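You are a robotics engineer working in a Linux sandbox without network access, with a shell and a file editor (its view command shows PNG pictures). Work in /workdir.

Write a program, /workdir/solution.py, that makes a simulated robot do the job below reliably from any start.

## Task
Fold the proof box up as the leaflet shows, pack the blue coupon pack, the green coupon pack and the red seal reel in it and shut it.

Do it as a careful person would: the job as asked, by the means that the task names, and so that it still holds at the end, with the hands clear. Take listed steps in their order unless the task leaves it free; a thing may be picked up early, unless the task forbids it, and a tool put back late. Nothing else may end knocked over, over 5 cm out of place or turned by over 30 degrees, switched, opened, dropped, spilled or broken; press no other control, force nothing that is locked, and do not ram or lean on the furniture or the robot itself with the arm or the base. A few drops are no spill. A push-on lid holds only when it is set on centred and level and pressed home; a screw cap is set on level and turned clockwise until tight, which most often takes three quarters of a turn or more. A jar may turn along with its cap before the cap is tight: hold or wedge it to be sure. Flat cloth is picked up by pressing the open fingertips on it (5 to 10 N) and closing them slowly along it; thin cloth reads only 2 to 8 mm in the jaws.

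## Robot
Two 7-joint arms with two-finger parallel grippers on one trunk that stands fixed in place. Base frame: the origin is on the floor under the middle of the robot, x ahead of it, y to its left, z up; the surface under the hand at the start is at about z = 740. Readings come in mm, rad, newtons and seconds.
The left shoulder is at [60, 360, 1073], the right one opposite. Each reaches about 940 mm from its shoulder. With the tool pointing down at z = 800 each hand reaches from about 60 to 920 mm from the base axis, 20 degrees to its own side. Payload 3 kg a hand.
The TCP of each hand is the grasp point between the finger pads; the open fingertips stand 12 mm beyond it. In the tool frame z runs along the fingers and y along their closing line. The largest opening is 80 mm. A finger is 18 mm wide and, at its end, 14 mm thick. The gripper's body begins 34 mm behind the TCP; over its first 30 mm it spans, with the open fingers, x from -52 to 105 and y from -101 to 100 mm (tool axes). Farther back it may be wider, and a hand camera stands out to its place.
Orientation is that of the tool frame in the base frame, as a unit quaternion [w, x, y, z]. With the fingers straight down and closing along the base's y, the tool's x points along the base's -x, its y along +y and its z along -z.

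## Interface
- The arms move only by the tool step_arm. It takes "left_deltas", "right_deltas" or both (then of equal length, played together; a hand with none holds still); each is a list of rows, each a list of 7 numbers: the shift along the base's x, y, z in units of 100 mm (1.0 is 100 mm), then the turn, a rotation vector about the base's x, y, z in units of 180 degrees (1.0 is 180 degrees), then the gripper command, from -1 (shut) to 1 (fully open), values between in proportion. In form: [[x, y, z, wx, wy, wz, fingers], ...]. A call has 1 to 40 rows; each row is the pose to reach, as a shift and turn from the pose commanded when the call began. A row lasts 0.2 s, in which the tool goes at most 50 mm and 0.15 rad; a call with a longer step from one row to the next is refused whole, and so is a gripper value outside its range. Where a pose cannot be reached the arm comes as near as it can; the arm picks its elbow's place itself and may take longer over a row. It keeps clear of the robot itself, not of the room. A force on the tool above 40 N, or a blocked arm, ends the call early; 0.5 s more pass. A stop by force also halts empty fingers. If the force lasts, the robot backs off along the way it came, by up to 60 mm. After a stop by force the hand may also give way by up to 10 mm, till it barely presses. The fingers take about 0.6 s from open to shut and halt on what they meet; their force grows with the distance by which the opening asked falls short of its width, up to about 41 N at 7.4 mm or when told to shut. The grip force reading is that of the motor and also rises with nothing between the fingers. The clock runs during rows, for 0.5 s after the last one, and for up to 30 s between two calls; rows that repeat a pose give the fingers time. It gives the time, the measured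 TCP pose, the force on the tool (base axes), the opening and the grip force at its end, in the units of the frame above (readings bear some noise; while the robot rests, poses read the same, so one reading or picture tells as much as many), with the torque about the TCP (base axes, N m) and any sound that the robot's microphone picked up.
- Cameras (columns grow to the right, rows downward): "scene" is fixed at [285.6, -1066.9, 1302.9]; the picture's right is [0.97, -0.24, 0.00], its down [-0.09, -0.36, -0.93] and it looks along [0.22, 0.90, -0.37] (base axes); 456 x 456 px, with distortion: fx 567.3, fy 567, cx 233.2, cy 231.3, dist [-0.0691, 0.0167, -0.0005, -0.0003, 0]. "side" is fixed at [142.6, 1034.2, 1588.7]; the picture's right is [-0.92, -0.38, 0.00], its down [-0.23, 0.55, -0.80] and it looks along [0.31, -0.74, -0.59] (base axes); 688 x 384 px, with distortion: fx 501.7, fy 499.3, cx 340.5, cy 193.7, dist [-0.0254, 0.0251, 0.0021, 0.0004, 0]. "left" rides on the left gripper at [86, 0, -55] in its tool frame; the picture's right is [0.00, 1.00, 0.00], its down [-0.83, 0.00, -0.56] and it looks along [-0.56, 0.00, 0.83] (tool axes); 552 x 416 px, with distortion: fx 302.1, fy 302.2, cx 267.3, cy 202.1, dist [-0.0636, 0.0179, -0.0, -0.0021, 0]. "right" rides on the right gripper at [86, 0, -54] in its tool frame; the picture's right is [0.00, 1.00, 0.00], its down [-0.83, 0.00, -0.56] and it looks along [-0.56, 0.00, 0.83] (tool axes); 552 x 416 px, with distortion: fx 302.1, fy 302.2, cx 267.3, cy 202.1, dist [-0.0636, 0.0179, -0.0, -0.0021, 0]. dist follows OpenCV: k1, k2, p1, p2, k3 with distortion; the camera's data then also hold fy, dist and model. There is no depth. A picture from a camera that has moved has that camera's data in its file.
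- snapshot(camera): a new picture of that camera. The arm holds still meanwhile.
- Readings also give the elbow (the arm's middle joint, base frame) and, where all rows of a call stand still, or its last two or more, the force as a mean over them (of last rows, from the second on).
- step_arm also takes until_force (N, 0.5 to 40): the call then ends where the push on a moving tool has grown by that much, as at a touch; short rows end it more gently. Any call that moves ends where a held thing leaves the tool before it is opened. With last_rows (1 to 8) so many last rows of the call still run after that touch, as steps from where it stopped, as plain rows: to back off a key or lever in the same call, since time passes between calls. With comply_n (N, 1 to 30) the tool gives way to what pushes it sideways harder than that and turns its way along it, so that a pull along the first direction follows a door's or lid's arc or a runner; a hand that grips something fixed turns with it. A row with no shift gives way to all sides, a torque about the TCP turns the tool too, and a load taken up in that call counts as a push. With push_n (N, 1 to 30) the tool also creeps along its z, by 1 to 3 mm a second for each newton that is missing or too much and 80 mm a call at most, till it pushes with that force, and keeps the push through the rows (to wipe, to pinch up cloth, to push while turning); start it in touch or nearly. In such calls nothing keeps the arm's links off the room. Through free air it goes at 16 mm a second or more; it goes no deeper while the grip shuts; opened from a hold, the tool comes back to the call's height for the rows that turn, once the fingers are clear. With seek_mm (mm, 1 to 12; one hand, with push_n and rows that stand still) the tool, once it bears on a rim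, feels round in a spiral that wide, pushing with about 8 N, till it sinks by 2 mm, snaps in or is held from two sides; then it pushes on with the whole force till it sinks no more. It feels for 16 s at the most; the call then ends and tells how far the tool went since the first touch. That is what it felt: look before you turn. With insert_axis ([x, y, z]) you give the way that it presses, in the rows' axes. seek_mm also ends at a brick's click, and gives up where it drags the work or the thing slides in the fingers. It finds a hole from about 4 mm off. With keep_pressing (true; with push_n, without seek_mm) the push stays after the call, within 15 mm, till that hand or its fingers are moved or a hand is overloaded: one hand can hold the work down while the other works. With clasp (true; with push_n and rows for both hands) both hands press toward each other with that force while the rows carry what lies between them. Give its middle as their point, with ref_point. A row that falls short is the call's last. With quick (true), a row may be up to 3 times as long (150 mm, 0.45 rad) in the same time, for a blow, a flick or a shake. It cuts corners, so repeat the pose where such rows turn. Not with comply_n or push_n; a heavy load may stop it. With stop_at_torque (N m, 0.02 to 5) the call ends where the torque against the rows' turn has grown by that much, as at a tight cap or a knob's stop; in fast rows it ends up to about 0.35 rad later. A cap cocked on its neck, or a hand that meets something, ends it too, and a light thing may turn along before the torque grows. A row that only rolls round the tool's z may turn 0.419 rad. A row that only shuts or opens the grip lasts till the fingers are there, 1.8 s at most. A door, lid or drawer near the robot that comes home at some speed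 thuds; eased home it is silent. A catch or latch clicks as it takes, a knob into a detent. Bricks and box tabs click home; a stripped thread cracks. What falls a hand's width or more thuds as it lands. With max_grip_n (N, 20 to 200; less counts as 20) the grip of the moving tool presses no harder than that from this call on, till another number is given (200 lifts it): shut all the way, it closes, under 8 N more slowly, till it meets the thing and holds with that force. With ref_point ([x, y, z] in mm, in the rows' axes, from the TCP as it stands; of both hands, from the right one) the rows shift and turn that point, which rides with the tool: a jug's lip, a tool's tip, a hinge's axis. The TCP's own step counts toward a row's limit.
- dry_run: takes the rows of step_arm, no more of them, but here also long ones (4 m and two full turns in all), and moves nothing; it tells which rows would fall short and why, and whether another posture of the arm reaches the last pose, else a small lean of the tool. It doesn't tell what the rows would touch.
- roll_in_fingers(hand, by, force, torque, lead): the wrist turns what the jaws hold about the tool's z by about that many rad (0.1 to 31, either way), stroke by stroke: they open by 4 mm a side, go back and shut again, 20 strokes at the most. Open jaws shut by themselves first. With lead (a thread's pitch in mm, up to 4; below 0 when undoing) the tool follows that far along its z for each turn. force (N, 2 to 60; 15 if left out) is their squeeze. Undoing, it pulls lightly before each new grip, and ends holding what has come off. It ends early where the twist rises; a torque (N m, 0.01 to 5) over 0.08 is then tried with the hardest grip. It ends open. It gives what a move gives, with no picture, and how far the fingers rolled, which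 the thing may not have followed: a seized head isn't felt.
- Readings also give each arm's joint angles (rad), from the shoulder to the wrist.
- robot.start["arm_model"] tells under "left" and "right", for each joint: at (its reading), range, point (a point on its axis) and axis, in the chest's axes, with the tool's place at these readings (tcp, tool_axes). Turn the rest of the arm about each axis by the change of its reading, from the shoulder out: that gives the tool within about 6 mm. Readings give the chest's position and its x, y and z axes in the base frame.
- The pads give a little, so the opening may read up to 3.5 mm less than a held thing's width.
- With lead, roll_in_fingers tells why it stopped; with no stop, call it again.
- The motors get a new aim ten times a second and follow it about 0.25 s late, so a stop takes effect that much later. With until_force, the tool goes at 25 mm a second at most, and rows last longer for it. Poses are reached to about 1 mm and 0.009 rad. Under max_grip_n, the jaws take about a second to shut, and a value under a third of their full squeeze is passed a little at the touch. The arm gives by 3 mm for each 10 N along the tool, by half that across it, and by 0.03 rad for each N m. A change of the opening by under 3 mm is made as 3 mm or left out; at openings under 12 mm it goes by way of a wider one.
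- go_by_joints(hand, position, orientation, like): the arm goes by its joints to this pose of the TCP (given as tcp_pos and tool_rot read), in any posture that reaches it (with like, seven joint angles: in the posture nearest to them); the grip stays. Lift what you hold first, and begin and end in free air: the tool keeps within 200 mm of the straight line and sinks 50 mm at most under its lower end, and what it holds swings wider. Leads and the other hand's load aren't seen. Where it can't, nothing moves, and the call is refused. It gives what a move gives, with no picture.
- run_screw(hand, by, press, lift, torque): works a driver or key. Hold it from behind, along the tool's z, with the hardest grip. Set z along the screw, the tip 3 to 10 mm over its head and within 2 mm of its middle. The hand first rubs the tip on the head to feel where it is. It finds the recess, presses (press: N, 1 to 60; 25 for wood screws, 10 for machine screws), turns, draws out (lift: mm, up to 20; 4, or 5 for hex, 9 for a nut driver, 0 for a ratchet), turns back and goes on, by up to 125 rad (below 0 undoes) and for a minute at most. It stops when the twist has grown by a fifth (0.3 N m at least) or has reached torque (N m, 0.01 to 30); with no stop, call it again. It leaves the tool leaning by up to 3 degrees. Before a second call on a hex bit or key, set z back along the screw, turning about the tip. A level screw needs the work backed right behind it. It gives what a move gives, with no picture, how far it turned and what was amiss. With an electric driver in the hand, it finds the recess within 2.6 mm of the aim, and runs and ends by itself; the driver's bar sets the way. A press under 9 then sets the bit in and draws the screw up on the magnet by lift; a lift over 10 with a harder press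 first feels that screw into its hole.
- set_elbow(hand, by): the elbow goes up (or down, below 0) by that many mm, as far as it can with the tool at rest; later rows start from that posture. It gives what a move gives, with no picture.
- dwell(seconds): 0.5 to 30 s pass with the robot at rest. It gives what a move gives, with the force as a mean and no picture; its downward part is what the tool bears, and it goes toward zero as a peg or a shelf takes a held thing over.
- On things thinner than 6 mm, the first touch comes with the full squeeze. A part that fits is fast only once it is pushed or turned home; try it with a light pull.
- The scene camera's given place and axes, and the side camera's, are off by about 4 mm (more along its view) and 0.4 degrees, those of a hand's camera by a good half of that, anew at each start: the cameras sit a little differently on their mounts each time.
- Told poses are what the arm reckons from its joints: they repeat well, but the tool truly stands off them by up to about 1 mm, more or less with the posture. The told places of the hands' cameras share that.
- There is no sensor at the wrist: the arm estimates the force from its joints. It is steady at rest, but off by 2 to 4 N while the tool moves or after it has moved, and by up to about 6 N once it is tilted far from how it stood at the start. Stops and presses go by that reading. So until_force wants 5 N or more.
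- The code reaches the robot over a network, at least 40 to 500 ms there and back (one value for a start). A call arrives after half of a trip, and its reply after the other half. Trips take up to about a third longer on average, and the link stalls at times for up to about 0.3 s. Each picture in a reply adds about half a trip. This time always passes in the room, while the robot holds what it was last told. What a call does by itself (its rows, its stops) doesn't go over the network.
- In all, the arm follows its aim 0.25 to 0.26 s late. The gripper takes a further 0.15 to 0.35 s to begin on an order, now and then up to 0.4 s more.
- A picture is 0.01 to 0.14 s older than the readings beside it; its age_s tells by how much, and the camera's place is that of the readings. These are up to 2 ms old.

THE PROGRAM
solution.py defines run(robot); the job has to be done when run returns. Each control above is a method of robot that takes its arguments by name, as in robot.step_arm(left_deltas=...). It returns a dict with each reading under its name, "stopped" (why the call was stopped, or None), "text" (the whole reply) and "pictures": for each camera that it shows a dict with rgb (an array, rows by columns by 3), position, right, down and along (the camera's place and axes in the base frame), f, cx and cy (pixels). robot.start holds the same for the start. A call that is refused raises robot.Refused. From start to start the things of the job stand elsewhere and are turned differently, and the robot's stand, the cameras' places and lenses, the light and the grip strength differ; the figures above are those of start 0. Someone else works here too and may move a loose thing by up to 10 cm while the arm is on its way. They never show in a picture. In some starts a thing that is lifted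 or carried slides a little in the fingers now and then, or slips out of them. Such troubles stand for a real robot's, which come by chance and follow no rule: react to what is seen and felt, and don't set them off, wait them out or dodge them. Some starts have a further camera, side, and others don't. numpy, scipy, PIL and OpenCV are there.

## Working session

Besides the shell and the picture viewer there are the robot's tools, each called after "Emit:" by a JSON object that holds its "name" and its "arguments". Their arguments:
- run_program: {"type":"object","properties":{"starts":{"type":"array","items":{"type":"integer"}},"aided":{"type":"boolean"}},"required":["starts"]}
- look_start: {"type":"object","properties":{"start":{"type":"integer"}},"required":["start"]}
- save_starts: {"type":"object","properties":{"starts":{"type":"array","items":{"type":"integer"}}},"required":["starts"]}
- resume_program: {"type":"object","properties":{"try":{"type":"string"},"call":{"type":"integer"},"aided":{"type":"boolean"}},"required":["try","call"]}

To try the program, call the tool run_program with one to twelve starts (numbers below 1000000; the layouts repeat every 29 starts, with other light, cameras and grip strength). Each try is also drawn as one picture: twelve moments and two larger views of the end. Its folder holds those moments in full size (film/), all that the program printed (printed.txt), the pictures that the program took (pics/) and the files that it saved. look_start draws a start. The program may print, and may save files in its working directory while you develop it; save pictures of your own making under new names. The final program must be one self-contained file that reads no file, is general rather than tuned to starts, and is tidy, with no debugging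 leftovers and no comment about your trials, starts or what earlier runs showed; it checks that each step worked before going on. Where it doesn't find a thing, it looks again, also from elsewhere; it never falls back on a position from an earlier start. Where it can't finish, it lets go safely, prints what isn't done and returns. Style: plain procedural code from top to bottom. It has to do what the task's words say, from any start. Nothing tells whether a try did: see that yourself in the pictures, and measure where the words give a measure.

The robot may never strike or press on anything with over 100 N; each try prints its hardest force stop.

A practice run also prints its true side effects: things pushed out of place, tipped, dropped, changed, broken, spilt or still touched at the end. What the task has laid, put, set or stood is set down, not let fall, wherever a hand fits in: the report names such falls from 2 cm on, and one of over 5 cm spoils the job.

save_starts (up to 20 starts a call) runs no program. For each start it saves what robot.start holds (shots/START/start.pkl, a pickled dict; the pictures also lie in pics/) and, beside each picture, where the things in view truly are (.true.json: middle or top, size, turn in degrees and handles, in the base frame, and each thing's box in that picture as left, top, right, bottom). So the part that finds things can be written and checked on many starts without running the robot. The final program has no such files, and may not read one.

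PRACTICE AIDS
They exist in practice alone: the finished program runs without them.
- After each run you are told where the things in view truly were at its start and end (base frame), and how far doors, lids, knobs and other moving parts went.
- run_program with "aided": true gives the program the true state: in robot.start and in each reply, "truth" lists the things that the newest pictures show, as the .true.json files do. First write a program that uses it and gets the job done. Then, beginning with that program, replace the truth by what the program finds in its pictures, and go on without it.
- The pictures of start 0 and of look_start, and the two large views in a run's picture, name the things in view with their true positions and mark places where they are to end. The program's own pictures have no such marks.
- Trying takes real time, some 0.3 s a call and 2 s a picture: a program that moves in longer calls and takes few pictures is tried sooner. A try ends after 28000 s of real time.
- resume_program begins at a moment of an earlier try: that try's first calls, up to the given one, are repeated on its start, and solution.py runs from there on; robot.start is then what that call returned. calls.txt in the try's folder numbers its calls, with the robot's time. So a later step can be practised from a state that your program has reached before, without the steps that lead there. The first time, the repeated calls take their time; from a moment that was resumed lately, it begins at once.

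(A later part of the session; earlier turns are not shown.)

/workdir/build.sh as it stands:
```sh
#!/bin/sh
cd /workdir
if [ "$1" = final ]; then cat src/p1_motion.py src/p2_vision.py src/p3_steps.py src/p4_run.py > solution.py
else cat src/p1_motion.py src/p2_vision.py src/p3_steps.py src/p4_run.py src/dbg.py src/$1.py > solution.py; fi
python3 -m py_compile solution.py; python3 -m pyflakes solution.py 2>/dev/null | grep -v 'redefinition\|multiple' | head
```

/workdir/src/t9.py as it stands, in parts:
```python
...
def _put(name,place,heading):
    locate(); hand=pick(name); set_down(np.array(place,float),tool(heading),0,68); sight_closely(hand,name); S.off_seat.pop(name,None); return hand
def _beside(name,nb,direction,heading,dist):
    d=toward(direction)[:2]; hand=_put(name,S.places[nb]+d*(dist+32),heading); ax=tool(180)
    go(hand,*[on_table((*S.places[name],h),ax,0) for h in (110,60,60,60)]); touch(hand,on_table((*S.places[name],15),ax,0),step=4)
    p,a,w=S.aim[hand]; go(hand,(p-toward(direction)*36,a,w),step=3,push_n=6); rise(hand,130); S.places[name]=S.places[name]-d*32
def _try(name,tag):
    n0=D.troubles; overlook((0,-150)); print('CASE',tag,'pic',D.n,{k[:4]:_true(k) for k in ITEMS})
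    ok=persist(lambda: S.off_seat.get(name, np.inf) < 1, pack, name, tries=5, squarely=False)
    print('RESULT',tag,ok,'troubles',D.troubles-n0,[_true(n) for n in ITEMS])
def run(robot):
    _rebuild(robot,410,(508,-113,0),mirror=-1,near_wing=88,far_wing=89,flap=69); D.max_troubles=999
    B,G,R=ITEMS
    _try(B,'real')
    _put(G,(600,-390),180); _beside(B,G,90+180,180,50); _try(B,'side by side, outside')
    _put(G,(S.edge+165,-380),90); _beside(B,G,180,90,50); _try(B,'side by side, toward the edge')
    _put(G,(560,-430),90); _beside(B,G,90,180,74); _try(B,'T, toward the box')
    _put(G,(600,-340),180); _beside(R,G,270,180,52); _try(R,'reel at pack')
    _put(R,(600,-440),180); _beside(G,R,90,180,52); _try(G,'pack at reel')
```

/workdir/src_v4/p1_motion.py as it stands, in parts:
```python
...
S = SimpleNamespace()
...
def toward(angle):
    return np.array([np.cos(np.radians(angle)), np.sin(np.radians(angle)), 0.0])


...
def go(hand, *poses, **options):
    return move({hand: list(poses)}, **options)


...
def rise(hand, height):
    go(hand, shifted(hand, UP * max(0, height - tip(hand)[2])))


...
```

Emit:
{"name": "resume_program", "arguments": {"try": "153_start271", "call": 410, "aided": true}}

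```text
start 271: the program crashed; ended at 1033 s after 217 calls; force stops 1, the hardest at 40 N; side effects: proof blue is still touched; picture: runs/154_start271/film.png
truly, at the start (base frame, mm): proof box middle [547.0, 121.0, 741.0], turned -171.0 degrees; blue coupon pack middle [454.0, 399.0, 750.0], turned -104.0 degrees; proof box inside top [547.0, 120.0, 743.0], turned -171.0 degrees; green coupon pack middle [603.0, 392.0, 750.0], turned -20.0 degrees; red seal reel middle [532.0, -312.0, 751.0], turned 80.0 degrees; proof box right back ear middle [449.0, -5.0, 741.0], turned to 0.0 degrees (shut 90.0, open 0.0); proof box right lid wing middle [475.0, -111.0, 741.0], turned to 0.0 degrees (shut 90.0, open 0.0); proof box back wall middle [563.0, 12.0, 741.0], turned to -0.0 degrees (shut 90.0, open 0.0); proof box lid middle [579.0, -93.0, 741.0], turned to 0.0 degrees (shut 90.0, open 0.0); proof box right side middle [432.0, 104.0, 741.0], turned to 0.0 degrees (shut 90.0, open 0.0); proof box lid flap middle [594.0, -192.0, 741.0], turned to 0.0 degrees (shut 90.0, open 0.0); proof box left lid wing middle [684.0, -80.0, 741.0], turned to 0.0 degrees (shut 90.0, open 0.0); proof box left back ear middle [677.0, 29.0, 741.0], turned to 0.0 degrees (shut 90.0, open 0.0); proof box left side middle [661.0, 138.0, 741.0], turned to 0.0 degrees (shut 90.0, open 0.0); proof box inner wall middle [522.0, 285.0, 741.0], turned to 0.0 degrees (shut 90.0, open 0.0); proof box right front ear middle [416.0, 215.0, 741.0], turned to -0.0 degrees (shut 90.0, open 0.0)
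truly, at the end (base frame, mm): proof box middle [507.0, 114.0, 741.0], turned -180.0 degrees; blue coupon pack middle [448.0, 376.0, 750.0], turned 90.0 degrees; proof box inside top [507.0, 113.0, 743.0], turned -180.0 degrees; green coupon pack middle [509.0, 378.0, 750.0], turned 90.0 degrees; red seal reel middle [532.0, -312.0, 751.0], turned 80.0 degrees; proof box right front ear middle [444.0, 198.0, 766.0], turned to 89.6 degrees (shut 90.0, open 0.0); proof box front wall middle [507.0, 201.0, 766.0], turned to 89.4 degrees (shut 90.0, open 0.0); proof box wall top middle [507.0, 198.0, 790.0], turned to 87.2 degrees (shut 90.0, open 0.0); proof box inner wall middle [507.0, 194.0, 766.0], turned to 92.0 degrees (shut 90.0, open 0.0); proof box left front ear middle [570.0, 198.0, 766.0], turned to 89.6 degrees (shut 90.0, open 0.0); proof box right side middle [415.0, 114.0, 766.0], turned to 89.0 degrees (shut 90.0, open 0.0); proof box left side middle [599.0, 115.0, 766.0], turned to 89.0 degrees (shut 90.0, open 0.0); proof box right back ear middle [442.0, 33.0, 766.0], turned to 94.5 degrees (shut 90.0, open 0.0); proof box lid flap middle [508.0, -188.0, 775.0], turned to 68.8 degrees (shut 90.0, open 0.0); proof box left back ear middle [572.0, 32.0, 766.0], turned to 90.7 degrees (shut 90.0, open 0.0); proof box back wall middle [507.0, 4.0, 742.0], turned to 1.2 degrees (shut 90.0, open 0.0)
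truly, parts that move: proof box right back ear turns from 90 (shut) to 0 (open) degrees: 0 at the start, -24.9 to 161.3 on the way, 94.5 at the end; proof box right lid wing turns from 90 (shut) to 0 (open) degrees: 0 at the start, 0 to 151.3 on the way, 88.9 at the end; proof box back wall turns from 90 (shut) to 0 (open) degrees: -0 at the start, -0.7 to 37.4 on the way, 1.2 at the end; proof box lid turns from 90 (shut) to 0 (open) degrees: 0 at the start, -0.2 to 32 on the way, 3.5 at the end; proof box right side turns from 90 (shut) to 0 (open) degrees: 0 at the start, 0 to 145 on the way, 89 at the end; proof box lid flap turns from 90 (shut) to 0 (open) degrees: 0 at the start, 0 to 118.5 on the way, 68.8 at the end; proof box left lid wing turns from 90 (shut) to 0 (open) degrees: 0 at the start, 0 to 152.1 on the way, 89.6 at the end; proof box left back ear turns from 90 (shut) to 0 (open) degrees: 0 at the start, -25.5 to 160.5 on the way, 90.7 at the end
RESULT real True troubles 1 [array([519., -72.]), array([ 599., -424.]), array([532., 312.])]
RESULT side by side, outside True troubles 1 [array([520., -72.]), array([ 600., -390.]), array([532., 312.])]
Traceback (most recent call last):
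  File "solution.py", line 1785, in run
    _put(G,(S.edge+165,-380),90); _beside(B,G,180,90,50); _try(B,'side by side, toward the edge')
                                  ~~~~~~~^^^^^^^^^^^^^^^
  File "solution.py", line 1775, in _beside
    p,a,w=S.aim[hand]; go(hand,(p-toward(direction)*36,a,w),step=3,push_n=6); rise(hand,130); S.places[name]=S.places[name]-d*32
                       ~~^^^^^^^^^^^^^^^^^^^^^^^^^^^^^^^^^^^^^^^^^^^^^^^^^^^
  File "solution.py", line 176, in go
    return move({hand: list(poses)}, **options)
  File "solution.py", line 171, in move
    raise Trouble(stopped or "a pose is out of reach")
<run_path>.Trouble: stopped in row 9 (left hand): the force on the tool passed its limit at 40 N (the readings are from after the stop); the commanded pose is now the measured one
```

```bash
cd /workdir; cat runs/154_start271/dbg.txt | cut -c1-200 | grep -v '^#' | head -40; python3 - <<'E'
p='src/t9.py'; s=open(p).read()
s=s.replace("p,a,w=S.aim[hand]; go(hand,(p-toward(direction)*36,a,w),step=3,push_n=6); rise(hand,130);","p,a,w=S.aim[hand]\n    for _ in range(3):\n        try: go(hand,(p-toward(direction)*36,a,w),step=3); break\n        except Trouble: pass\n    rise(hand,130);")
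s=s.replace("    _put(G,(600,-390),180); _beside(B,G,90+180,180,50); _try(B,'side by side, outside')\n","")
open(p,'w').write(s)
E
./build.sh t9
```

```text
  #416 go_by_joints left 
stock: goal [ 504. -114.    0.] edge 344.0 {'blue coupon pack': array([ 512. , -464.4]), 'green coupon pack': array([ 594.9, -417.6]), 'red seal reel': array([531.9, 311.4])}
CASE real pic 10 {'blue': array([ 514., -466.]), 'gree': array([ 598., -424.]), 'red ': array([532., 312.])}
  #433 sight blue [ 513.5 -464.1] -76 flat True err (array([-0.5,  1.9]), 750, -1)
pack blue coupon pack: the fingers did not get round the blue coupon pack
  TROUBLE 442 [('pack', 892), ('pick', 855)]
  #457 sight blue [ 482.8 -470.8] -76 flat True err (array([-0.2,  2.2]), 750, -1)
  #471 sight blue [521.7 -73.2] 0 flat True err (array([ 2.7, -1.2]), 753, 0)
RESULT real True troubles 1 [array([519., -72.]), array([ 599., -424.]), array([532., 312.])]
  #482 sight gree [ 598.  -422.1] 18 flat True err (array([-1. ,  1.9]), 750, -1)
  #496 sight gree [ 602. -392.] 0 flat True err (array([ 3., -2.]), 750, 0)
  #505 sight blue [522.2 -72.7] 0 flat True err (array([ 3.2, -0.7]), 753, 0)
  #520 sight blue [ 602.5 -474.5] 0 flat True err (array([ 2.5, -1.5]), 750, 0)
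CASE side by side, outside pic 35 {'blue': array([ 600., -438.]), 'gree': array([ 599., -390.]), 'red ': array([532., 312.])}
  #535 sight blue [ 602.5 -440.5] 0 flat True err (array([ 2.5, -2.5]), 750, 0)
pack blue coupon pack: the fingers did not get round the blue coupon pack
  TROUBLE 545 [('pack', 892), ('pick', 855)]
  #561 sight blue [ 590.3 -471.5] 0 flat True err (array([ 2.3, -1.5]), 750, 0)
  #576 sight blue [522.2 -73.4] 0 flat True err (array([ 2.2, -1.4]), 753, 0)
RESULT side by side, outside True troubles 1 [array([520., -72.]), array([ 600., -390.]), array([532., 312.])]
  #588 sight gree [ 602.5 -391.5] 0 flat True err (array([ 2.5, -1.5]), 750, 0)
  #602 sight gree [ 508.5 -376. ] -90 flat True err (array([-0.5,  2. ]), 750, 0)
  #610 sight blue [521.7 -73.9] 0 flat True err (array([ 1.7, -1.9]), 753, 0)
  #624 sight blue [ 426.  -372.5] -90 flat True err (array([0. , 2.5]), 750, 0)
  #627 [1033]  stopped in row 9 (left hand): the force on the tool passed its limit at 40 N (the readings are from  ('l', [449.0, 373.0, 774.0], [-0.4, -1.9, -0.3])
```

Emit:
{"name": "resume_program", "arguments": {"try": "153_start271", "call": 410, "aided": true}}

```text
start 271: the program crashed; ended at 1078 s after 257 calls; force stops 0; side effects: proof reel is still touched; picture: runs/155_start271/film.png
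truly, at the start (base frame, mm): proof box middle [547.0, 121.0, 741.0], turned -171.0 degrees; blue coupon pack middle [454.0, 399.0, 750.0], turned -104.0 degrees; proof box inside top [547.0, 120.0, 743.0], turned -171.0 degrees; green coupon pack middle [603.0, 392.0, 750.0], turned -20.0 degrees; red seal reel middle [532.0, -312.0, 751.0], turned 80.0 degrees; proof box right back ear middle [449.0, -5.0, 741.0], turned to 0.0 degrees (shut 90.0, open 0.0); proof box right lid wing middle [475.0, -111.0, 741.0], turned to 0.0 degrees (shut 90.0, open 0.0); proof box back wall middle [563.0, 12.0, 741.0], turned to -0.0 degrees (shut 90.0, open 0.0); proof box lid middle [579.0, -93.0, 741.0], turned to 0.0 degrees (shut 90.0, open 0.0); proof box right side middle [432.0, 104.0, 741.0], turned to 0.0 degrees (shut 90.0, open 0.0); proof box lid flap middle [594.0, -192.0, 741.0], turned to 0.0 degrees (shut 90.0, open 0.0); proof box left lid wing middle [684.0, -80.0, 741.0], turned to 0.0 degrees (shut 90.0, open 0.0); proof box left back ear middle [677.0, 29.0, 741.0], turned to 0.0 degrees (shut 90.0, open 0.0); proof box left side middle [661.0, 138.0, 741.0], turned to 0.0 degrees (shut 90.0, open 0.0); proof box inner wall middle [522.0, 285.0, 741.0], turned to 0.0 degrees (shut 90.0, open 0.0); proof box right front ear middle [416.0, 215.0, 741.0], turned to -0.0 degrees (shut 90.0, open 0.0)
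truly, at the end (base frame, mm): proof box middle [507.0, 114.0, 741.0], turned -180.0 degrees; blue coupon pack middle [523.0, 73.0, 753.0], turned -179.0 degrees; proof box inside top [507.0, 112.0, 743.0], turned -180.0 degrees; green coupon pack middle [597.0, 340.0, 750.0], turned 0.0 degrees; red seal reel middle [584.0, 252.0, 818.0], turned 80.0 degrees; proof box wall top middle [507.0, 198.0, 790.0], turned to 87.2 degrees (shut 90.0, open 0.0); proof box front wall middle [507.0, 201.0, 766.0], turned to 89.4 degrees (shut 90.0, open 0.0); proof box inner wall middle [507.0, 194.0, 766.0], turned to 92.0 degrees (shut 90.0, open 0.0); proof box left side middle [599.0, 114.0, 766.0], turned to 89.0 degrees (shut 90.0, open 0.0); proof box right side middle [415.0, 114.0, 766.0], turned to 89.0 degrees (shut 90.0, open 0.0); proof box left back ear middle [572.0, 31.0, 766.0], turned to 90.7 degrees (shut 90.0, open 0.0); proof box right back ear middle [442.0, 33.0, 766.0], turned to 94.5 degrees (shut 90.0, open 0.0); proof box back wall middle [507.0, 3.0, 742.0], turned to 1.3 degrees (shut 90.0, open 0.0); leaflet middle [820.0, 22.0, 873.0], turned -86.0 degrees; proof box left lid wing middle [595.0, -103.0, 768.0], turned to 89.6 degrees (shut 90.0, open 0.0); proof box lid middle [507.0, -102.0, 749.0], turned to 3.5 degrees (shut 90.0, open 0.0)
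truly, parts that move: proof box right back ear turns from 90 (shut) to 0 (open) degrees: 0 at the start, 0 to 94.5 on the way, 94.5 at the end; proof box right lid wing turns from 90 (shut) to 0 (open) degrees: 0 at the start, 0 to 88.9 on the way, 88.9 at the end; proof box back wall turns from 90 (shut) to 0 (open) degrees: -0 at the start, -0 to 1.3 on the way, 1.3 at the end; proof box lid turns from 90 (shut) to 0 (open) degrees: 0 at the start, 0 to 3.5 on the way, 3.5 at the end; proof box right side turns from 90 (shut) to 0 (open) degrees: 0 at the start, 0 to 89 on the way, 89 at the end; proof box lid flap turns from 90 (shut) to 0 (open) degrees: 0 at the start, 0 to 68.9 on the way, 68.8 at the end; proof box left lid wing turns from 90 (shut) to 0 (open) degrees: 0 at the start, 0 to 89.6 on the way, 89.6 at the end; proof box left back ear turns from 90 (shut) to 0 (open) degrees: 0 at the start, 0 to 90.7 on the way, 90.7 at the end
RESULT real True troubles 1 [array([519., -72.]), array([ 598., -424.]), array([532., 312.])]
RESULT side by side, toward the edge True troubles 0 [array([520., -73.]), array([ 508., -381.]), array([532., 312.])]
RESULT T, toward the box True troubles 0 [array([523., -73.]), array([ 560., -429.]), array([532., 312.])]
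Traceback (most recent call last):
  File "solution.py", line 1790, in run
    _put(G,(600,-340),180); _beside(R,G,270,180,52); _try(R,'reel at pack')
                            ~~~~~~~^^^^^^^^^^^^^^^^
  File "solution.py", line 1773, in _beside
    d=toward(direction)[:2]; hand=_put(name,S.places[nb]+d*(dist+32),heading); ax=tool(180)
                                  ~~~~^^^^^^^^^^^^^^^^^^^^^^^^^^^^^^^^^^^^^^^
  File "solution.py", line 1771, in _put
    locate(); hand=pick(name); set_down(np.array(place,float),tool(heading),0,68); sight_closely(hand,name); S.off_seat.pop(name,None); return hand
                               ~~~~~~~~^^^^^^^^^^^^^^^^^^^^^^^^^^^^^^^^^^^^^^^^^^
  File "solution.py", line 874, in set_down
    carry_to(hand, on_table((*place, carry + low), axes, 0))
    ~~~~~~~~^^^^^^^^^^^^^^^^^^^^^^^^^^^^^^^^^^^^^^^^^^^^^^^^
  File "solution.py", line 867, in carry_to
    go(hand, pose, pose, step=30)
    ~~^^^^^^^^^^^^^^^^^^^^^^^^^^^
  File "solution.py", line 176, in go
    return move({hand: list(poses)}, **options)
  File "solution.py", line 171, in move
    raise Trouble(stopped or "a pose is out of reach")
<run_path>.Trouble: a pose is out of reach
```

```bash
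cd /workdir; grep CASE runs/155_start271/dbg.txt | cut -c1-200; python3 - <<'E'
p='src/t9.py'; s=open(p).read()
s=s.replace("try: go(hand,(p-toward(direction)*36,a,w),step=3); break\n        except Trouble: pass","try: go(hand,(np.append((p-toward(direction)*36)[:2],S.aim[hand][0][2]),a,w),step=3,push_n=6); break\n        except Trouble: pass")
s=s.replace("    _put(G,(600,-340),180); _beside(R,G","    _try(R,'plain'); _put(G,(600,-340),180); _beside(R,G")
open(p,'w').write(s)
E
./build.sh t9
```

```text
CASE real pic 10 {'blue': array([ 514., -466.]), 'gree': array([ 598., -424.]), 'red ': array([532., 312.])}
CASE side by side, toward the edge pic 35 {'blue': array([ 430., -377.]), 'gree': array([ 508., -381.]), 'red ': array([532., 312.])}
CASE T, toward the box pic 55 {'blue': array([ 556., -323.]), 'gree': array([ 560., -429.]), 'red ': array([532., 312.])}
```

Emit:
{"name": "resume_program", "arguments": {"try": "153_start271", "call": 410, "aided": true}}

```text
start 271: the program ran to its end; ended at 1482 s after 499 calls; force stops 0; side effects: none; picture: runs/156_start271/film.png
truly, at the start (base frame, mm): proof box middle [547.0, 121.0, 741.0], turned -171.0 degrees; blue coupon pack middle [454.0, 399.0, 750.0], turned -104.0 degrees; proof box inside top [547.0, 120.0, 743.0], turned -171.0 degrees; green coupon pack middle [603.0, 392.0, 750.0], turned -20.0 degrees; red seal reel middle [532.0, -312.0, 751.0], turned 80.0 degrees; proof box right back ear middle [449.0, -5.0, 741.0], turned to 0.0 degrees (shut 90.0, open 0.0); proof box right lid wing middle [475.0, -111.0, 741.0], turned to 0.0 degrees (shut 90.0, open 0.0); proof box back wall middle [563.0, 12.0, 741.0], turned to -0.0 degrees (shut 90.0, open 0.0);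 proof box lid middle [579.0, -93.0, 741.0], turned to 0.0 degrees (shut 90.0, open 0.0); proof box right side middle [432.0, 104.0, 741.0], turned to 0.0 degrees (shut 90.0, open 0.0); proof box lid flap middle [594.0, -192.0, 741.0], turned to 0.0 degrees (shut 90.0, open 0.0); proof box left lid wing middle [684.0, -80.0, 741.0], turned to 0.0 degrees (shut 90.0, open 0.0); proof box left back ear middle [677.0, 29.0, 741.0], turned to 0.0 degrees (shut 90.0, open 0.0); proof box left side middle [661.0, 138.0, 741.0], turned to 0.0 degrees (shut 90.0, open 0.0); proof box inner wall middle [522.0, 285.0, 741.0], turned to 0.0 degrees (shut 90.0, open 0.0); proof box right front ear middle [416.0, 215.0, 741.0], turned to -0.0 degrees (shut 90.0, open 0.0)
truly, at the end (base frame, mm): proof box middle [507.0, 114.0, 741.0], turned -180.0 degrees; blue coupon pack middle [521.0, 72.0, 753.0], turned -180.0 degrees; proof box inside top [507.0, 113.0, 743.0], turned -180.0 degrees; green coupon pack middle [530.0, 138.0, 753.0], turned 0.0 degrees; red seal reel middle [600.0, 441.0, 751.0], turned 73.0 degrees; proof box wall top middle [507.0, 198.0, 790.0], turned to 87.1 degrees (shut 90.0, open 0.0); proof box inner wall middle [507.0, 194.0, 766.0], turned to 92.0 degrees (shut 90.0, open 0.0); proof box front wall middle [507.0, 201.0, 766.0], turned to 89.4 degrees (shut 90.0, open 0.0); proof box lid flap middle [507.0, -188.0, 774.0], turned to 68.8 degrees (shut 90.0, open 0.0); proof box left front ear middle [570.0, 198.0, 766.0], turned to 89.6 degrees (shut 90.0, open 0.0); proof box left lid wing middle [594.0, -103.0, 768.0], turned to 89.6 degrees (shut 90.0, open 0.0); proof box lid middle [507.0, -102.0, 749.0], turned to 3.4 degrees (shut 90.0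, open 0.0); proof box left side middle [599.0, 115.0, 766.0], turned to 89.0 degrees (shut 90.0, open 0.0); proof box right lid wing middle [420.0, -103.0, 768.0], turned to 88.8 degrees (shut 90.0, open 0.0); proof box right side middle [415.0, 114.0, 766.0], turned to 89.0 degrees (shut 90.0, open 0.0); proof box left back ear middle [572.0, 32.0, 766.0], turned to 90.7 degrees (shut 90.0, open 0.0)
truly, parts that move: proof box right back ear turns from 90 (shut) to 0 (open) degrees: 0 at the start, 0 to 94.5 on the way, 94.5 at the end; proof box right lid wing turns from 90 (shut) to 0 (open) degrees: 0 at the start, 0 to 88.9 on the way, 88.8 at the end; proof box back wall turns from 90 (shut) to 0 (open) degrees: -0 at the start, -0 to 1.2 on the way, 1.2 at the end; proof box lid turns from 90 (shut) to 0 (open) degrees: 0 at the start, 0 to 3.4 on the way, 3.4 at the end; proof box right side turns from 90 (shut) to 0 (open) degrees: 0 at the start, 0 to 89 on the way, 89 at the end; proof box lid flap turns from 90 (shut) to 0 (open) degrees: 0 at the start, 0 to 68.9 on the way, 68.8 at the end; proof box left lid wing turns from 90 (shut) to 0 (open) degrees: 0 at the start, 0 to 89.6 on the way, 89.6 at the end; proof box left back ear turns from 90 (shut) to 0 (open) degrees: 0 at the start, 0 to 90.7 on the way, 90.7 at the end
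RESULT real True troubles 1 [array([519., -73.]), array([ 598., -425.]), array([532., 312.])]
RESULT side by side, toward the edge True troubles 1 [array([519., -73.]), array([ 508., -382.]), array([532., 312.])]
RESULT T, toward the box True troubles 1 [array([521., -72.]), array([ 561., -428.]), array([532., 312.])]
RESULT plain True troubles 0 [array([521., -72.]), array([ 561., -428.]), array([ 453., -129.])]
RESULT reel at pack True troubles 1 [array([521., -72.]), array([ 599., -340.]), array([ 451., -129.])]
RESULT pack at reel True troubles 1 [array([521., -72.]), array([ 530., -138.]), array([ 600., -441.])]
```

```bash
cd /workdir; ./build.sh final; cp solution.py final_v5.py; rm -rf src_v5; cp -r src src_v5; diff final_v4.py solution.py | grep -c '^[<>]'; grep -n 'truth\|pickle\|open(\|DEBUG' solution.py
```

```text
27
```

Emit:
{"name": "run_program", "arguments": {"starts": [274,275,276,277,278,279,280,281,282,283], "aided": false}}

```text
start 274: the program ran to its end; ended at 997 s after 466 calls; force stops 0; side effects: none; picture: runs/157_start274/film.png
truly, at the start (base frame, mm): proof box middle [529.0, 58.0, 741.0], turned -32.0 degrees; blue coupon pack middle [503.0, 404.0, 750.0], turned -140.0 degrees; proof box inside top [530.0, 59.0, 743.0], turned -32.0 degrees; green coupon pack middle [721.0, 444.0, 750.0], turned 40.0 degrees; red seal reel middle [553.0, -217.0, 751.0], turned 156.0 degrees; proof box front wall middle [469.0, -36.0, 741.0], turned to -0.0 degrees (shut 90.0, open 0.0); proof box wall top middle [455.0, -59.0, 741.0], turned to -0.0 degrees (shut 90.0, open 0.0); proof box inner wall middle [440.0, -82.0, 741.0], turned to 0.0 degrees (shut 90.0, open 0.0); proof box right front ear middle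 [566.0, -99.0, 741.0], turned to -0.0 degrees (shut 90.0, open 0.0); proof box left front ear middle [371.0, 25.0, 741.0], turned to -0.0 degrees (shut 90.0, open 0.0); proof box right side middle [626.0, -4.0, 741.0], turned to 0.0 degrees (shut 90.0, open 0.0); proof box left side middle [431.0, 120.0, 741.0], turned to 0.0 degrees (shut 90.0, open 0.0); proof box back wall middle [588.0, 151.0, 741.0], turned to -0.0 degrees (shut 90.0, open 0.0); proof box left lid wing middle [557.0, 299.0, 741.0], turned to 0.0 degrees (shut 90.0, open 0.0); proof box right back ear middle [685.0, 89.0, 741.0], turned to 0.0 degrees (shut 90.0, open 0.0); proof box left back ear middle [490.0, 212.0, 741.0], turned to 0.0 degrees (shut 90.0, open 0.0)
truly, at the end (base frame, mm): proof box middle [515.0, -118.0, 741.0], turned -3.0 degrees; blue coupon pack middle [531.0, -77.0, 753.0], turned 178.0 degrees; proof box inside top [515.0, -116.0, 743.0], turned -3.0 degrees; green coupon pack middle [541.0, -148.0, 753.0], turned -3.0 degrees; red seal reel middle [460.0, -134.0, 754.0], turned 154.0 degrees; proof box wall top middle [510.0, -201.0, 790.0], turned to 89.2 degrees (shut 90.0, open 0.0); proof box lid middle [515.0, -111.0, 789.0], turned to 92.7 degrees (shut 90.0, open 0.0); proof box lid flap middle [510.0, -193.0, 770.0], turned to 86.9 degrees (shut 90.0, open 0.0); proof box inner wall middle [510.0, -198.0, 766.0], turned to 90.0 degrees (shut 90.0, open 0.0); proof box front wall middle [510.0, -205.0, 766.0], turned to 89.4 degrees (shut 90.0, open 0.0); proof box right front ear middle [572.0, -205.0, 766.0], turned to 89.6 degrees (shut 90.0, open 0.0); proof box right lid wing middle [602.0, -119.0, 771.0], turned to 89.0 degrees (shut 90.0, open 0.0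); proof box right side middle [606.0, -123.0, 766.0], turned to 89.2 degrees (shut 90.0, open 0.0); proof box left front ear middle [447.0, -198.0, 766.0], turned to 89.6 degrees (shut 90.0, open 0.0); proof box left lid wing middle [428.0, -109.0, 771.0], turned to 89.2 degrees (shut 90.0, open 0.0); proof box left side middle [423.0, -113.0, 766.0], turned to 89.2 degrees (shut 90.0, open 0.0)
truly, parts that move: proof box front wall turns from 90 (shut) to 0 (open) degrees: -0 at the start, -0 to 91 on the way, 89.4 at the end; proof box wall top turns from 90 (shut) to 0 (open) degrees: -0 at the start, -0 to 97.3 on the way, 89.2 at the end; proof box inner wall turns from 90 (shut) to 0 (open) degrees: 0 at the start, 0 to 107.8 on the way, 90 at the end; proof box right front ear turns from 90 (shut) to 0 (open) degrees: -0 at the start, -24.2 to 143.2 on the way, 89.6 at the end; proof box left front ear turns from 90 (shut) to 0 (open) degrees: -0 at the start, -25.8 to 146.1 on the way, 89.6 at the end; proof box right side turns from 90 (shut) to 0 (open) degrees: 0 at the start, 0 to 144.8 on the way, 89.2 at the end; proof box left side turns from 90 (shut) to 0 (open) degrees: 0 at the start, 0 to 145.4 on the way, 89.2 at the end; proof box back wall turns from 90 (shut) to 0 (open) degrees: -0 at the start, -0.5 to 90.6 on the way, 87.3 at the end
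The box is folded, packed and shut.

start 275: the program ran to its end; ended at 810 s after 491 calls; force stops 0; side effects: none; picture: runs/157_start275/film.png
truly, at the start (base frame, mm): proof box middle [497.0, -33.0, 741.0], turned -29.0 degrees; blue coupon pack middle [480.0, 397.0, 750.0], turned 120.0 degrees; proof box inside top [498.0, -31.0, 743.0], turned -29.0 degrees; green coupon pack middle [646.0, 411.0, 750.0], turned -151.0 degrees; red seal reel middle [464.0, -294.0, 751.0], turned -19.0 degrees; proof box left lid wing middle [512.0, 210.0, 741.0], turned to 0.0 degrees (shut 90.0, open 0.0); proof box left back ear middle [450.0, 120.0, 741.0], turned to 0.0 degrees (shut 90.0, open 0.0); proof box lid middle [603.0, 156.0, 741.0], turned to 0.0 degrees (shut 90.0, open 0.0); proof box right front ear middle [543.0, -187.0, 741.0], turned to -0.0 degrees (shut 90.0, open 0.0); proof box lid flap middle [652.0, 244.0, 741.0], turned to 0.0 degrees (shut 90.0, open 0.0); proof box back wall middle [551.0, 64.0, 741.0], turned to -0.0 degrees (shut 90.0, open 0.0); proof box right side middle [598.0, -89.0, 741.0], turned to 0.0 degrees (shut 90.0, open 0.0); proof box left side middle [396.0, 24.0, 741.0], turned to 0.0 degrees (shut 90.0, open 0.0); proof box right lid wing middle [697.0, 107.0, 741.0], turned to 0.0 degrees (shut 90.0, open 0.0); proof box front wall middle [443.0, -130.0, 741.0], turned to -0.0 degrees (shut 90.0, open 0.0); proof box wall top middle [430.0, -153.0, 741.0], turned to -0.0 degrees (shut 90.0, open 0.0)
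truly, at the end (base frame, mm): proof box middle [511.0, -113.0, 741.0], turned 0.0 degrees; blue coupon pack middle [527.0, -69.0, 753.0], turned -179.0 degrees; proof box inside top [511.0, -111.0, 743.0], turned 0.0 degrees; green coupon pack middle [538.0, -139.0, 753.0], turned -179.0 degrees; red seal reel middle [458.0, -131.0, 754.0], turned -22.0 degrees; proof box wall top middle [511.0, -196.0, 790.0], turned to 89.5 degrees (shut 90.0, open 0.0); proof box lid middle [511.0, -106.0, 789.0], turned to 92.9 degrees (shut 90.0, open 0.0); proof box lid flap middle [511.0, -188.0, 769.0], turned to 86.6 degrees (shut 90.0, open 0.0); proof box inner wall middle [511.0, -192.0, 766.0], turned to 89.7 degrees (shut 90.0, open 0.0); proof box front wall middle [511.0, -200.0, 766.0], turned to 89.4 degrees (shut 90.0, open 0.0); proof box right front ear middle [573.0, -196.0, 766.0], turned to 89.6 degrees (shut 90.0, open 0.0); proof box right lid wing middle [599.0, -109.0, 770.0], turned to 88.7 degrees (shut 90.0, open 0.0); proof box left front ear middle [448.0, -196.0, 766.0], turned to 89.6 degrees (shut 90.0, open 0.0); proof box right side middle [603.0, -113.0, 766.0], turned to 89.3 degrees (shut 90.0, open 0.0); proof box left lid wing middle [424.0, -108.0, 770.0], turned to 88.2 degrees (shut 90.0, open 0.0); proof box left side middle [419.0, -112.0, 766.0], turned to 89.3 degrees (shut 90.0, open 0.0)
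truly, parts that move: proof box left lid wing turns from 90 (shut) to 0 (open) degrees: 0 at the start, 0 to 150.7 on the way, 88.2 at the end; proof box left back ear turns from 90 (shut) to 0 (open) degrees: 0 at the start, -18.2 to 161.2 on the way, 89.4 at the end; proof box lid turns from 90 (shut) to 0 (open) degrees: 0 at the start, -0.1 to 93 on the way, 92.9 at the end; proof box right front ear turns from 90 (shut) to 0 (open) degrees: -0 at the start, -27.2 to 146 on the way, 89.6 at the end; proof box lid flap turns from 90 (shut) to 0 (open) degrees: 0 at the start, 0 to 115.7 on the way, 86.6 at the end; proof box back wall turns from 90 (shut) to 0 (open) degrees: -0 at the start, -0.8 to 90.6 on the way, 87.4 at the end; proof box right side turns from 90 (shut) to 0 (open) degrees: 0 at the start, 0 to 145.9 on the way, 89.3 at the end; proof box left side turns from 90 (shut) to 0 (open) degrees: 0 at the start, 0 to 142.6 on the way, 89.3 at the end
pack blue coupon pack: the blue coupon pack has moved
The box is folded, packed and shut.

start 276: the program ran to its end; ended at 971 s after 514 calls; force stops 2, the hardest at 40 N; side effects: none; picture: runs/157_start276/film.png
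truly, at the start (base frame, mm): proof box middle [541.0, -58.0, 741.0], turned 2.0 degrees; blue coupon pack middle [508.0, 329.0, 750.0], turned -37.0 degrees; proof box inside top [541.0, -57.0, 743.0], turned 2.0 degrees; green coupon pack middle [732.0, 298.0, 750.0], turned 72.0 degrees; red seal reel middle [470.0, -321.0, 751.0], turned -50.0 degrees; proof box inner wall middle [548.0, -223.0, 741.0], turned to 0.0 degrees (shut 90.0, open 0.0); proof box wall top middle [547.0, -196.0, 741.0], turned to -0.0 degrees (shut 90.0, open 0.0); proof box front wall middle [546.0, -169.0, 741.0], turned to -0.0 degrees (shut 90.0, open 0.0); proof box right front ear middle [661.0, -166.0, 741.0], turned to -0.0 degrees (shut 90.0, open 0.0); proof box left front ear middle [430.0, -176.0, 741.0], turned to -0.0 degrees (shut 90.0, open 0.0); proof box lid flap middle [527.0, 259.0, 741.0], turned to 0.0 degrees (shut 90.0, open 0.0); proof box right side middle [656.0, -53.0, 741.0], turned to 0.0 degrees (shut 90.0, open 0.0); proof box left side middle [425.0, -63.0, 741.0], turned to 0.0 degrees (shut 90.0, open 0.0); proof box lid middle [532.0, 158.0, 741.0], turned to 0.0 degrees (shut 90.0, open 0.0); proof box right lid wing middle [637.0, 166.0, 741.0], turned to 0.0 degrees (shut 90.0, open 0.0); proof box left lid wing middle [426.0, 156.0, 741.0], turned to 0.0 degrees (shut 90.0, open 0.0)
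truly, at the end (base frame, mm): proof box middle [570.0, -116.0, 741.0], turned 0.0 degrees; blue coupon pack middle [584.0, -72.0, 753.0], turned 0.0 degrees; proof box inside top [570.0, -114.0, 743.0], turned 0.0 degrees; green coupon pack middle [597.0, -143.0, 753.0], turned 179.0 degrees; red seal reel middle [516.0, -134.0, 754.0], turned -51.0 degrees; proof box wall top middle [570.0, -200.0, 790.0], turned to 89.2 degrees (shut 90.0, open 0.0); proof box lid middle [570.0, -109.0, 789.0], turned to 92.7 degrees (shut 90.0, open 0.0); proof box lid flap middle [570.0, -191.0, 770.0], turned to 86.9 degrees (shut 90.0, open 0.0); proof box inner wall middle [570.0, -196.0, 766.0], turned to 89.9 degrees (shut 90.0, open 0.0); proof box front wall middle [570.0, -203.0, 766.0], turned to 89.4 degrees (shut 90.0, open 0.0); proof box right front ear middle [632.0, -200.0, 766.0], turned to 89.6 degrees (shut 90.0, open 0.0); proof box right lid wing middle [657.0, -113.0, 771.0], turned to 89.2 degrees (shut 90.0, open 0.0); proof box left front ear middle [507.0, -199.0, 766.0], turned to 89.6 degrees (shut 90.0, open 0.0); proof box right side middle [662.0, -117.0, 766.0], turned to 89.2 degrees (shut 90.0, open 0.0); proof box left lid wing middle [483.0, -111.0, 771.0], turned to 88.6 degrees (shut 90.0, open 0.0); proof box left side middle [478.0, -115.0, 766.0], turned to 89.2 degrees (shut 90.0, open 0.0)
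truly, parts that move: proof box inner wall turns from 90 (shut) to 0 (open) degrees: 0 at the start, 0 to 108.1 on the way, 89.9 at the end; proof box wall top turns from 90 (shut) to 0 (open) degrees: -0 at the start, -0 to 97.3 on the way, 89.2 at the end; proof box front wall turns from 90 (shut) to 0 (open) degrees: -0 at the start, -0 to 91.6 on the way, 89.4 at the end; proof box right front ear turns from 90 (shut) to 0 (open) degrees: -0 at the start, -25 to 143.9 on the way, 89.6 at the end; proof box left front ear turns from 90 (shut) to 0 (open) degrees: -0 at the start, -16.8 to 143.2 on the way, 89.6 at the end; proof box lid flap turns from 90 (shut) to 0 (open) degrees: 0 at the start, 0 to 118.1 on the way, 86.9 at the end; proof box right side turns from 90 (shut) to 0 (open) degrees: 0 at the start, 0 to 145.1 on the way, 89.2 at the end; proof box left side turns from 90 (shut) to 0 (open) degrees: 0 at the start, 0 to 142.1 on the way, 89.2 at the end
park green coupon pack: the fingers did not get round the green coupon pack
shut: stopped in row 2 (left hand): the force on the tool passed its limit at 40 N (the readings are from after the stop); the commanded pose is now the measured one
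The box is folded, packed and shut.

start 277: the program ran to its end; ended at 820 s after 499 calls; force stops 0; side effects: none; picture: runs/157_start277/film.png
truly, at the start (base frame, mm): proof box middle [607.0, -224.0, 741.0], turned -13.0 degrees; blue coupon pack middle [688.0, 258.0, 750.0], turned 54.0 degrees; proof box inside top [608.0, -222.0, 743.0], turned -13.0 degrees; green coupon pack middle [484.0, 260.0, 750.0], turned 62.0 degrees; red seal reel middle [408.0, -412.0, 751.0], turned -37.0 degrees; proof box lid flap middle [678.0, 86.0, 741.0], turned to 0.0 degrees (shut 90.0, open 0.0); proof box left front ear middle [470.0, -308.0, 741.0], turned to -0.0 degrees (shut 90.0, open 0.0); proof box left side middle [495.0, -198.0, 741.0], turned to 0.0 degrees (shut 90.0, open 0.0); proof box front wall middle [583.0, -332.0, 741.0], turned to -0.0 degrees (shut 90.0, open 0.0); proof box wall top middle [577.0, -358.0, 741.0], turned to -0.0 degrees (shut 90.0, open 0.0); proof box inner wall middle [571.0, -385.0, 741.0], turned to 0.0 degrees (shut 90.0, open 0.0); proof box left lid wing middle [553.0, 14.0, 741.0], turned to 0.0 degrees (shut 90.0, open 0.0); proof box lid middle [656.0, -13.0, 741.0], turned to 0.0 degrees (shut 90.0, open 0.0); proof box left back ear middle [519.0, -91.0, 741.0], turned to 0.0 degrees (shut 90.0, open 0.0); proof box right front ear middle [695.0, -359.0, 741.0], turned to -0.0 degrees (shut 90.0, open 0.0); proof box right lid wing middle [759.0, -33.0, 741.0], turned to 0.0 degrees (shut 90.0, open 0.0)
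truly, at the end (base frame, mm): proof box middle [515.0, -102.0, 741.0], turned -1.0 degrees; proof box inside top [515.0, -100.0, 743.0], turned -1.0 degrees; green coupon pack middle [543.0, -128.0, 753.0], turned -1.0 degrees; red seal reel middle [461.0, -118.0, 754.0], turned -37.0 degrees; proof box lid middle [515.0, -94.0, 789.0], turned to 92.6 degrees (shut 90.0, open 0.0); proof box left lid wing middle [428.0, -96.0, 771.0], turned to 88.2 degrees (shut 90.0, open 0.0); proof box left back ear middle [452.0, -17.0, 766.0], turned to 89.4 degrees (shut 90.0, open 0.0); proof box left side middle [423.0, -100.0, 766.0], turned to 89.2 degrees (shut 90.0, open 0.0); proof box back wall middle [517.0, -14.0, 766.0], turned to 87.3 degrees (shut 90.0, open 0.0); proof box wall top middle [514.0, -185.0, 790.0], turned to 90.3 degrees (shut 90.0, open 0.0); proof box left front ear middle [452.0, -184.0, 766.0], turned to 89.6 degrees (shut 90.0, open 0.0); proof box lid flap middle [514.0, -177.0, 770.0], turned to 86.9 degrees (shut 90.0, open 0.0); proof box right back ear middle [581.0, -19.0, 766.0], turned to 89.4 degrees (shut 90.0, open 0.0); proof box inner wall middle [514.0, -181.0, 766.0], turned to 88.9 degrees (shut 90.0, open 0.0); proof box front wall middle [514.0, -188.0, 766.0], turned to 89.4 degrees (shut 90.0, open 0.0); proof box right lid wing middle [603.0, -99.0, 771.0], turned to 88.9 degrees (shut 90.0, open 0.0)
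truly, parts that move: proof box lid flap turns from 90 (shut) to 0 (open) degrees: 0 at the start, 0 to 117.1 on the way, 86.9 at the end; proof box left front ear turns from 90 (shut) to 0 (open) degrees: -0 at the start, -24.6 to 145.2 on the way, 89.6 at the end; proof box left side turns from 90 (shut) to 0 (open) degrees: 0 at the start, 0 to 144.9 on the way, 89.2 at the end; proof box front wall turns from 90 (shut) to 0 (open) degrees: -0 at the start, -0 to 91.9 on the way, 89.4 at the end; proof box wall top turns from 90 (shut) to 0 (open) degrees: -0 at the start, -0 to 98.1 on the way, 90.3 at the end; proof box inner wall turns from 90 (shut) to 0 (open) degrees: 0 at the start, 0 to 108.1 on the way, 88.9 at the end; proof box left lid wing turns from 90 (shut) to 0 (open) degrees: 0 at the start, 0 to 150.8 on the way, 88.2 at the end; proof box lid turns from 90 (shut) to 0 (open) degrees: 0 at the start, -0.1 to 92.7 on the way, 92.6 at the end
pack blue coupon pack: the blue coupon pack has moved
The box is folded, packed and shut.

start 278: the program ran to its end; ended at 821 s after 505 calls; force stops 1, the hardest at 40 N; side effects: none; picture: runs/157_start278/film.png
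truly, at the start (base frame, mm): proof box middle [546.0, -36.0, 741.0], turned 39.0 degrees; blue coupon pack middle [479.0, 384.0, 750.0], turned -60.0 degrees; proof box inside top [545.0, -34.0, 743.0], turned 39.0 degrees; green coupon pack middle [701.0, 464.0, 750.0], turned 48.0 degrees; red seal reel middle [600.0, -280.0, 751.0], turned 174.0 degrees; proof box front wall middle [615.0, -122.0, 741.0], turned to -0.0 degrees (shut 90.0, open 0.0); proof box wall top middle [633.0, -143.0, 741.0], turned to -0.0 degrees (shut 90.0, open 0.0); proof box inner wall middle [649.0, -164.0, 741.0], turned to -0.0 degrees (shut 90.0, open 0.0); proof box right lid wing middle [491.0, 201.0, 741.0], turned to 0.0 degrees (shut 90.0, open 0.0); proof box left front ear middle [526.0, -196.0, 741.0], turned to -0.0 degrees (shut 90.0, open 0.0); proof box right front ear middle [706.0, -51.0, 741.0], turned to -0.0 degrees (shut 90.0, open 0.0); proof box left side middle [456.0, -108.0, 741.0], turned to 0.0 degrees (shut 90.0, open 0.0); proof box right back ear middle [567.0, 123.0, 741.0], turned to 0.0 degrees (shut 90.0, open 0.0); proof box lid middle [410.0, 133.0, 741.0], turned to -0.0 degrees (shut 90.0, open 0.0); proof box lid flap middle [347.0, 212.0, 741.0], turned to 0.0 degrees (shut 90.0, open 0.0); proof box right side middle [636.0, 37.0, 741.0], turned to 0.0 degrees (shut 90.0, open 0.0)
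truly, at the end (base frame, mm): proof box middle [562.0, -107.0, 741.0], turned 0.0 degrees; blue coupon pack middle [578.0, -67.0, 753.0], turned 1.0 degrees; proof box inside top [562.0, -105.0, 743.0], turned 0.0 degrees; green coupon pack middle [588.0, -135.0, 753.0], turned 0.0 degrees; red seal reel middle [509.0, -126.0, 754.0], turned 173.0 degrees; proof box wall top middle [562.0, -190.0, 790.0], turned to 90.2 degrees (shut 90.0, open 0.0); proof box lid middle [562.0, -100.0, 790.0], turned to 92.4 degrees (shut 90.0, open 0.0); proof box lid flap middle [562.0, -182.0, 771.0], turned to 87.1 degrees (shut 90.0, open 0.0); proof box inner wall middle [562.0, -186.0, 766.0], turned to 89.0 degrees (shut 90.0, open 0.0); proof box front wall middle [562.0, -194.0, 766.0], turned to 89.4 degrees (shut 90.0, open 0.0); proof box right front ear middle [625.0, -190.0, 766.0], turned to 89.6 degrees (shut 90.0, open 0.0); proof box left front ear middle [500.0, -190.0, 766.0], turned to 89.6 degrees (shut 90.0, open 0.0); proof box right lid wing middle [649.0, -103.0, 771.0], turned to 88.8 degrees (shut 90.0, open 0.0); proof box right side middle [654.0, -106.0, 766.0], turned to 89.3 degrees (shut 90.0, open 0.0); proof box left lid wing middle [474.0, -103.0, 771.0], turned to 88.2 degrees (shut 90.0, open 0.0); proof box left side middle [470.0, -107.0, 766.0], turned to 89.3 degrees (shut 90.0, open 0.0)
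truly, parts that move: proof box front wall turns from 90 (shut) to 0 (open) degrees: -0 at the start, -0 to 91.5 on the way, 89.4 at the end; proof box wall top turns from 90 (shut) to 0 (open) degrees: -0 at the start, -0 to 97.5 on the way, 90.2 at the end; proof box inner wall turns from 90 (shut) to 0 (open) degrees: -0 at the start, -0 to 100.4 on the way, 89 at the end; proof box right lid wing turns from 90 (shut) to 0 (open) degrees: 0 at the start, 0 to 151.9 on the way, 88.8 at the end; proof box left front ear turns from 90 (shut) to 0 (open) degrees: -0 at the start, -22.1 to 143.6 on the way, 89.6 at the end; proof box right front ear turns from 90 (shut) to 0 (open) degrees: -0 at the start, -27.9 to 143.5 on the way, 89.6 at the end; proof box left side turns from 90 (shut) to 0 (open) degrees: 0 at the start, 0 to 144 on the way, 89.3 at the end; proof box right back ear turns from 90 (shut) to 0 (open) degrees: 0 at the start, -27.9 to 161.1 on the way, 89.4 at the end
fold back wall: stopped in row 2 (right hand): the force on the tool passed its limit at 40 N (the readings are from after the stop); the commanded pose is now the measured one
The box is folded, packed and shut.

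start 279: the program ran to its end; ended at 802 s after 474 calls; force stops 0; side effects: none; picture: runs/157_start279/film.png
truly, at the start (base frame, mm): proof box middle [629.0, -157.0, 741.0], turned -7.0 degrees; blue coupon pack middle [672.0, 329.0, 750.0], turned -96.0 degrees; proof box inside top [629.0, -155.0, 743.0], turned -7.0 degrees; green coupon pack middle [772.0, 292.0, 750.0], turned -128.0 degrees; red seal reel middle [763.0, -362.0, 751.0], turned -142.0 degrees; proof box left side middle [514.0, -142.0, 741.0], turned to 0.0 degrees (shut 90.0, open 0.0); proof box left front ear middle [500.0, -253.0, 741.0], turned to -0.0 degrees (shut 90.0, open 0.0); proof box front wall middle [615.0, -266.0, 741.0], turned to -0.0 degrees (shut 90.0, open 0.0); proof box wall top middle [611.0, -294.0, 741.0], turned to -0.0 degrees (shut 90.0, open 0.0); proof box left back ear middle [528.0, -32.0, 741.0], turned to 0.0 degrees (shut 90.0, open 0.0); proof box inner wall middle [608.0, -320.0, 741.0], turned to 0.0 degrees (shut 90.0, open 0.0); proof box back wall middle [643.0, -47.0, 741.0], turned to -0.0 degrees (shut 90.0, open 0.0); proof box lid flap middle [670.0, 158.0, 741.0], turned to 0.0 degrees (shut 90.0, open 0.0); proof box right side middle [744.0, -171.0, 741.0], turned to 0.0 degrees (shut 90.0, open 0.0); proof box right front ear middle [729.0, -283.0, 741.0], turned to -0.0 degrees (shut 90.0, open 0.0); proof box left lid wing middle [552.0, 75.0, 741.0], turned to 0.0 degrees (shut 90.0, open 0.0)
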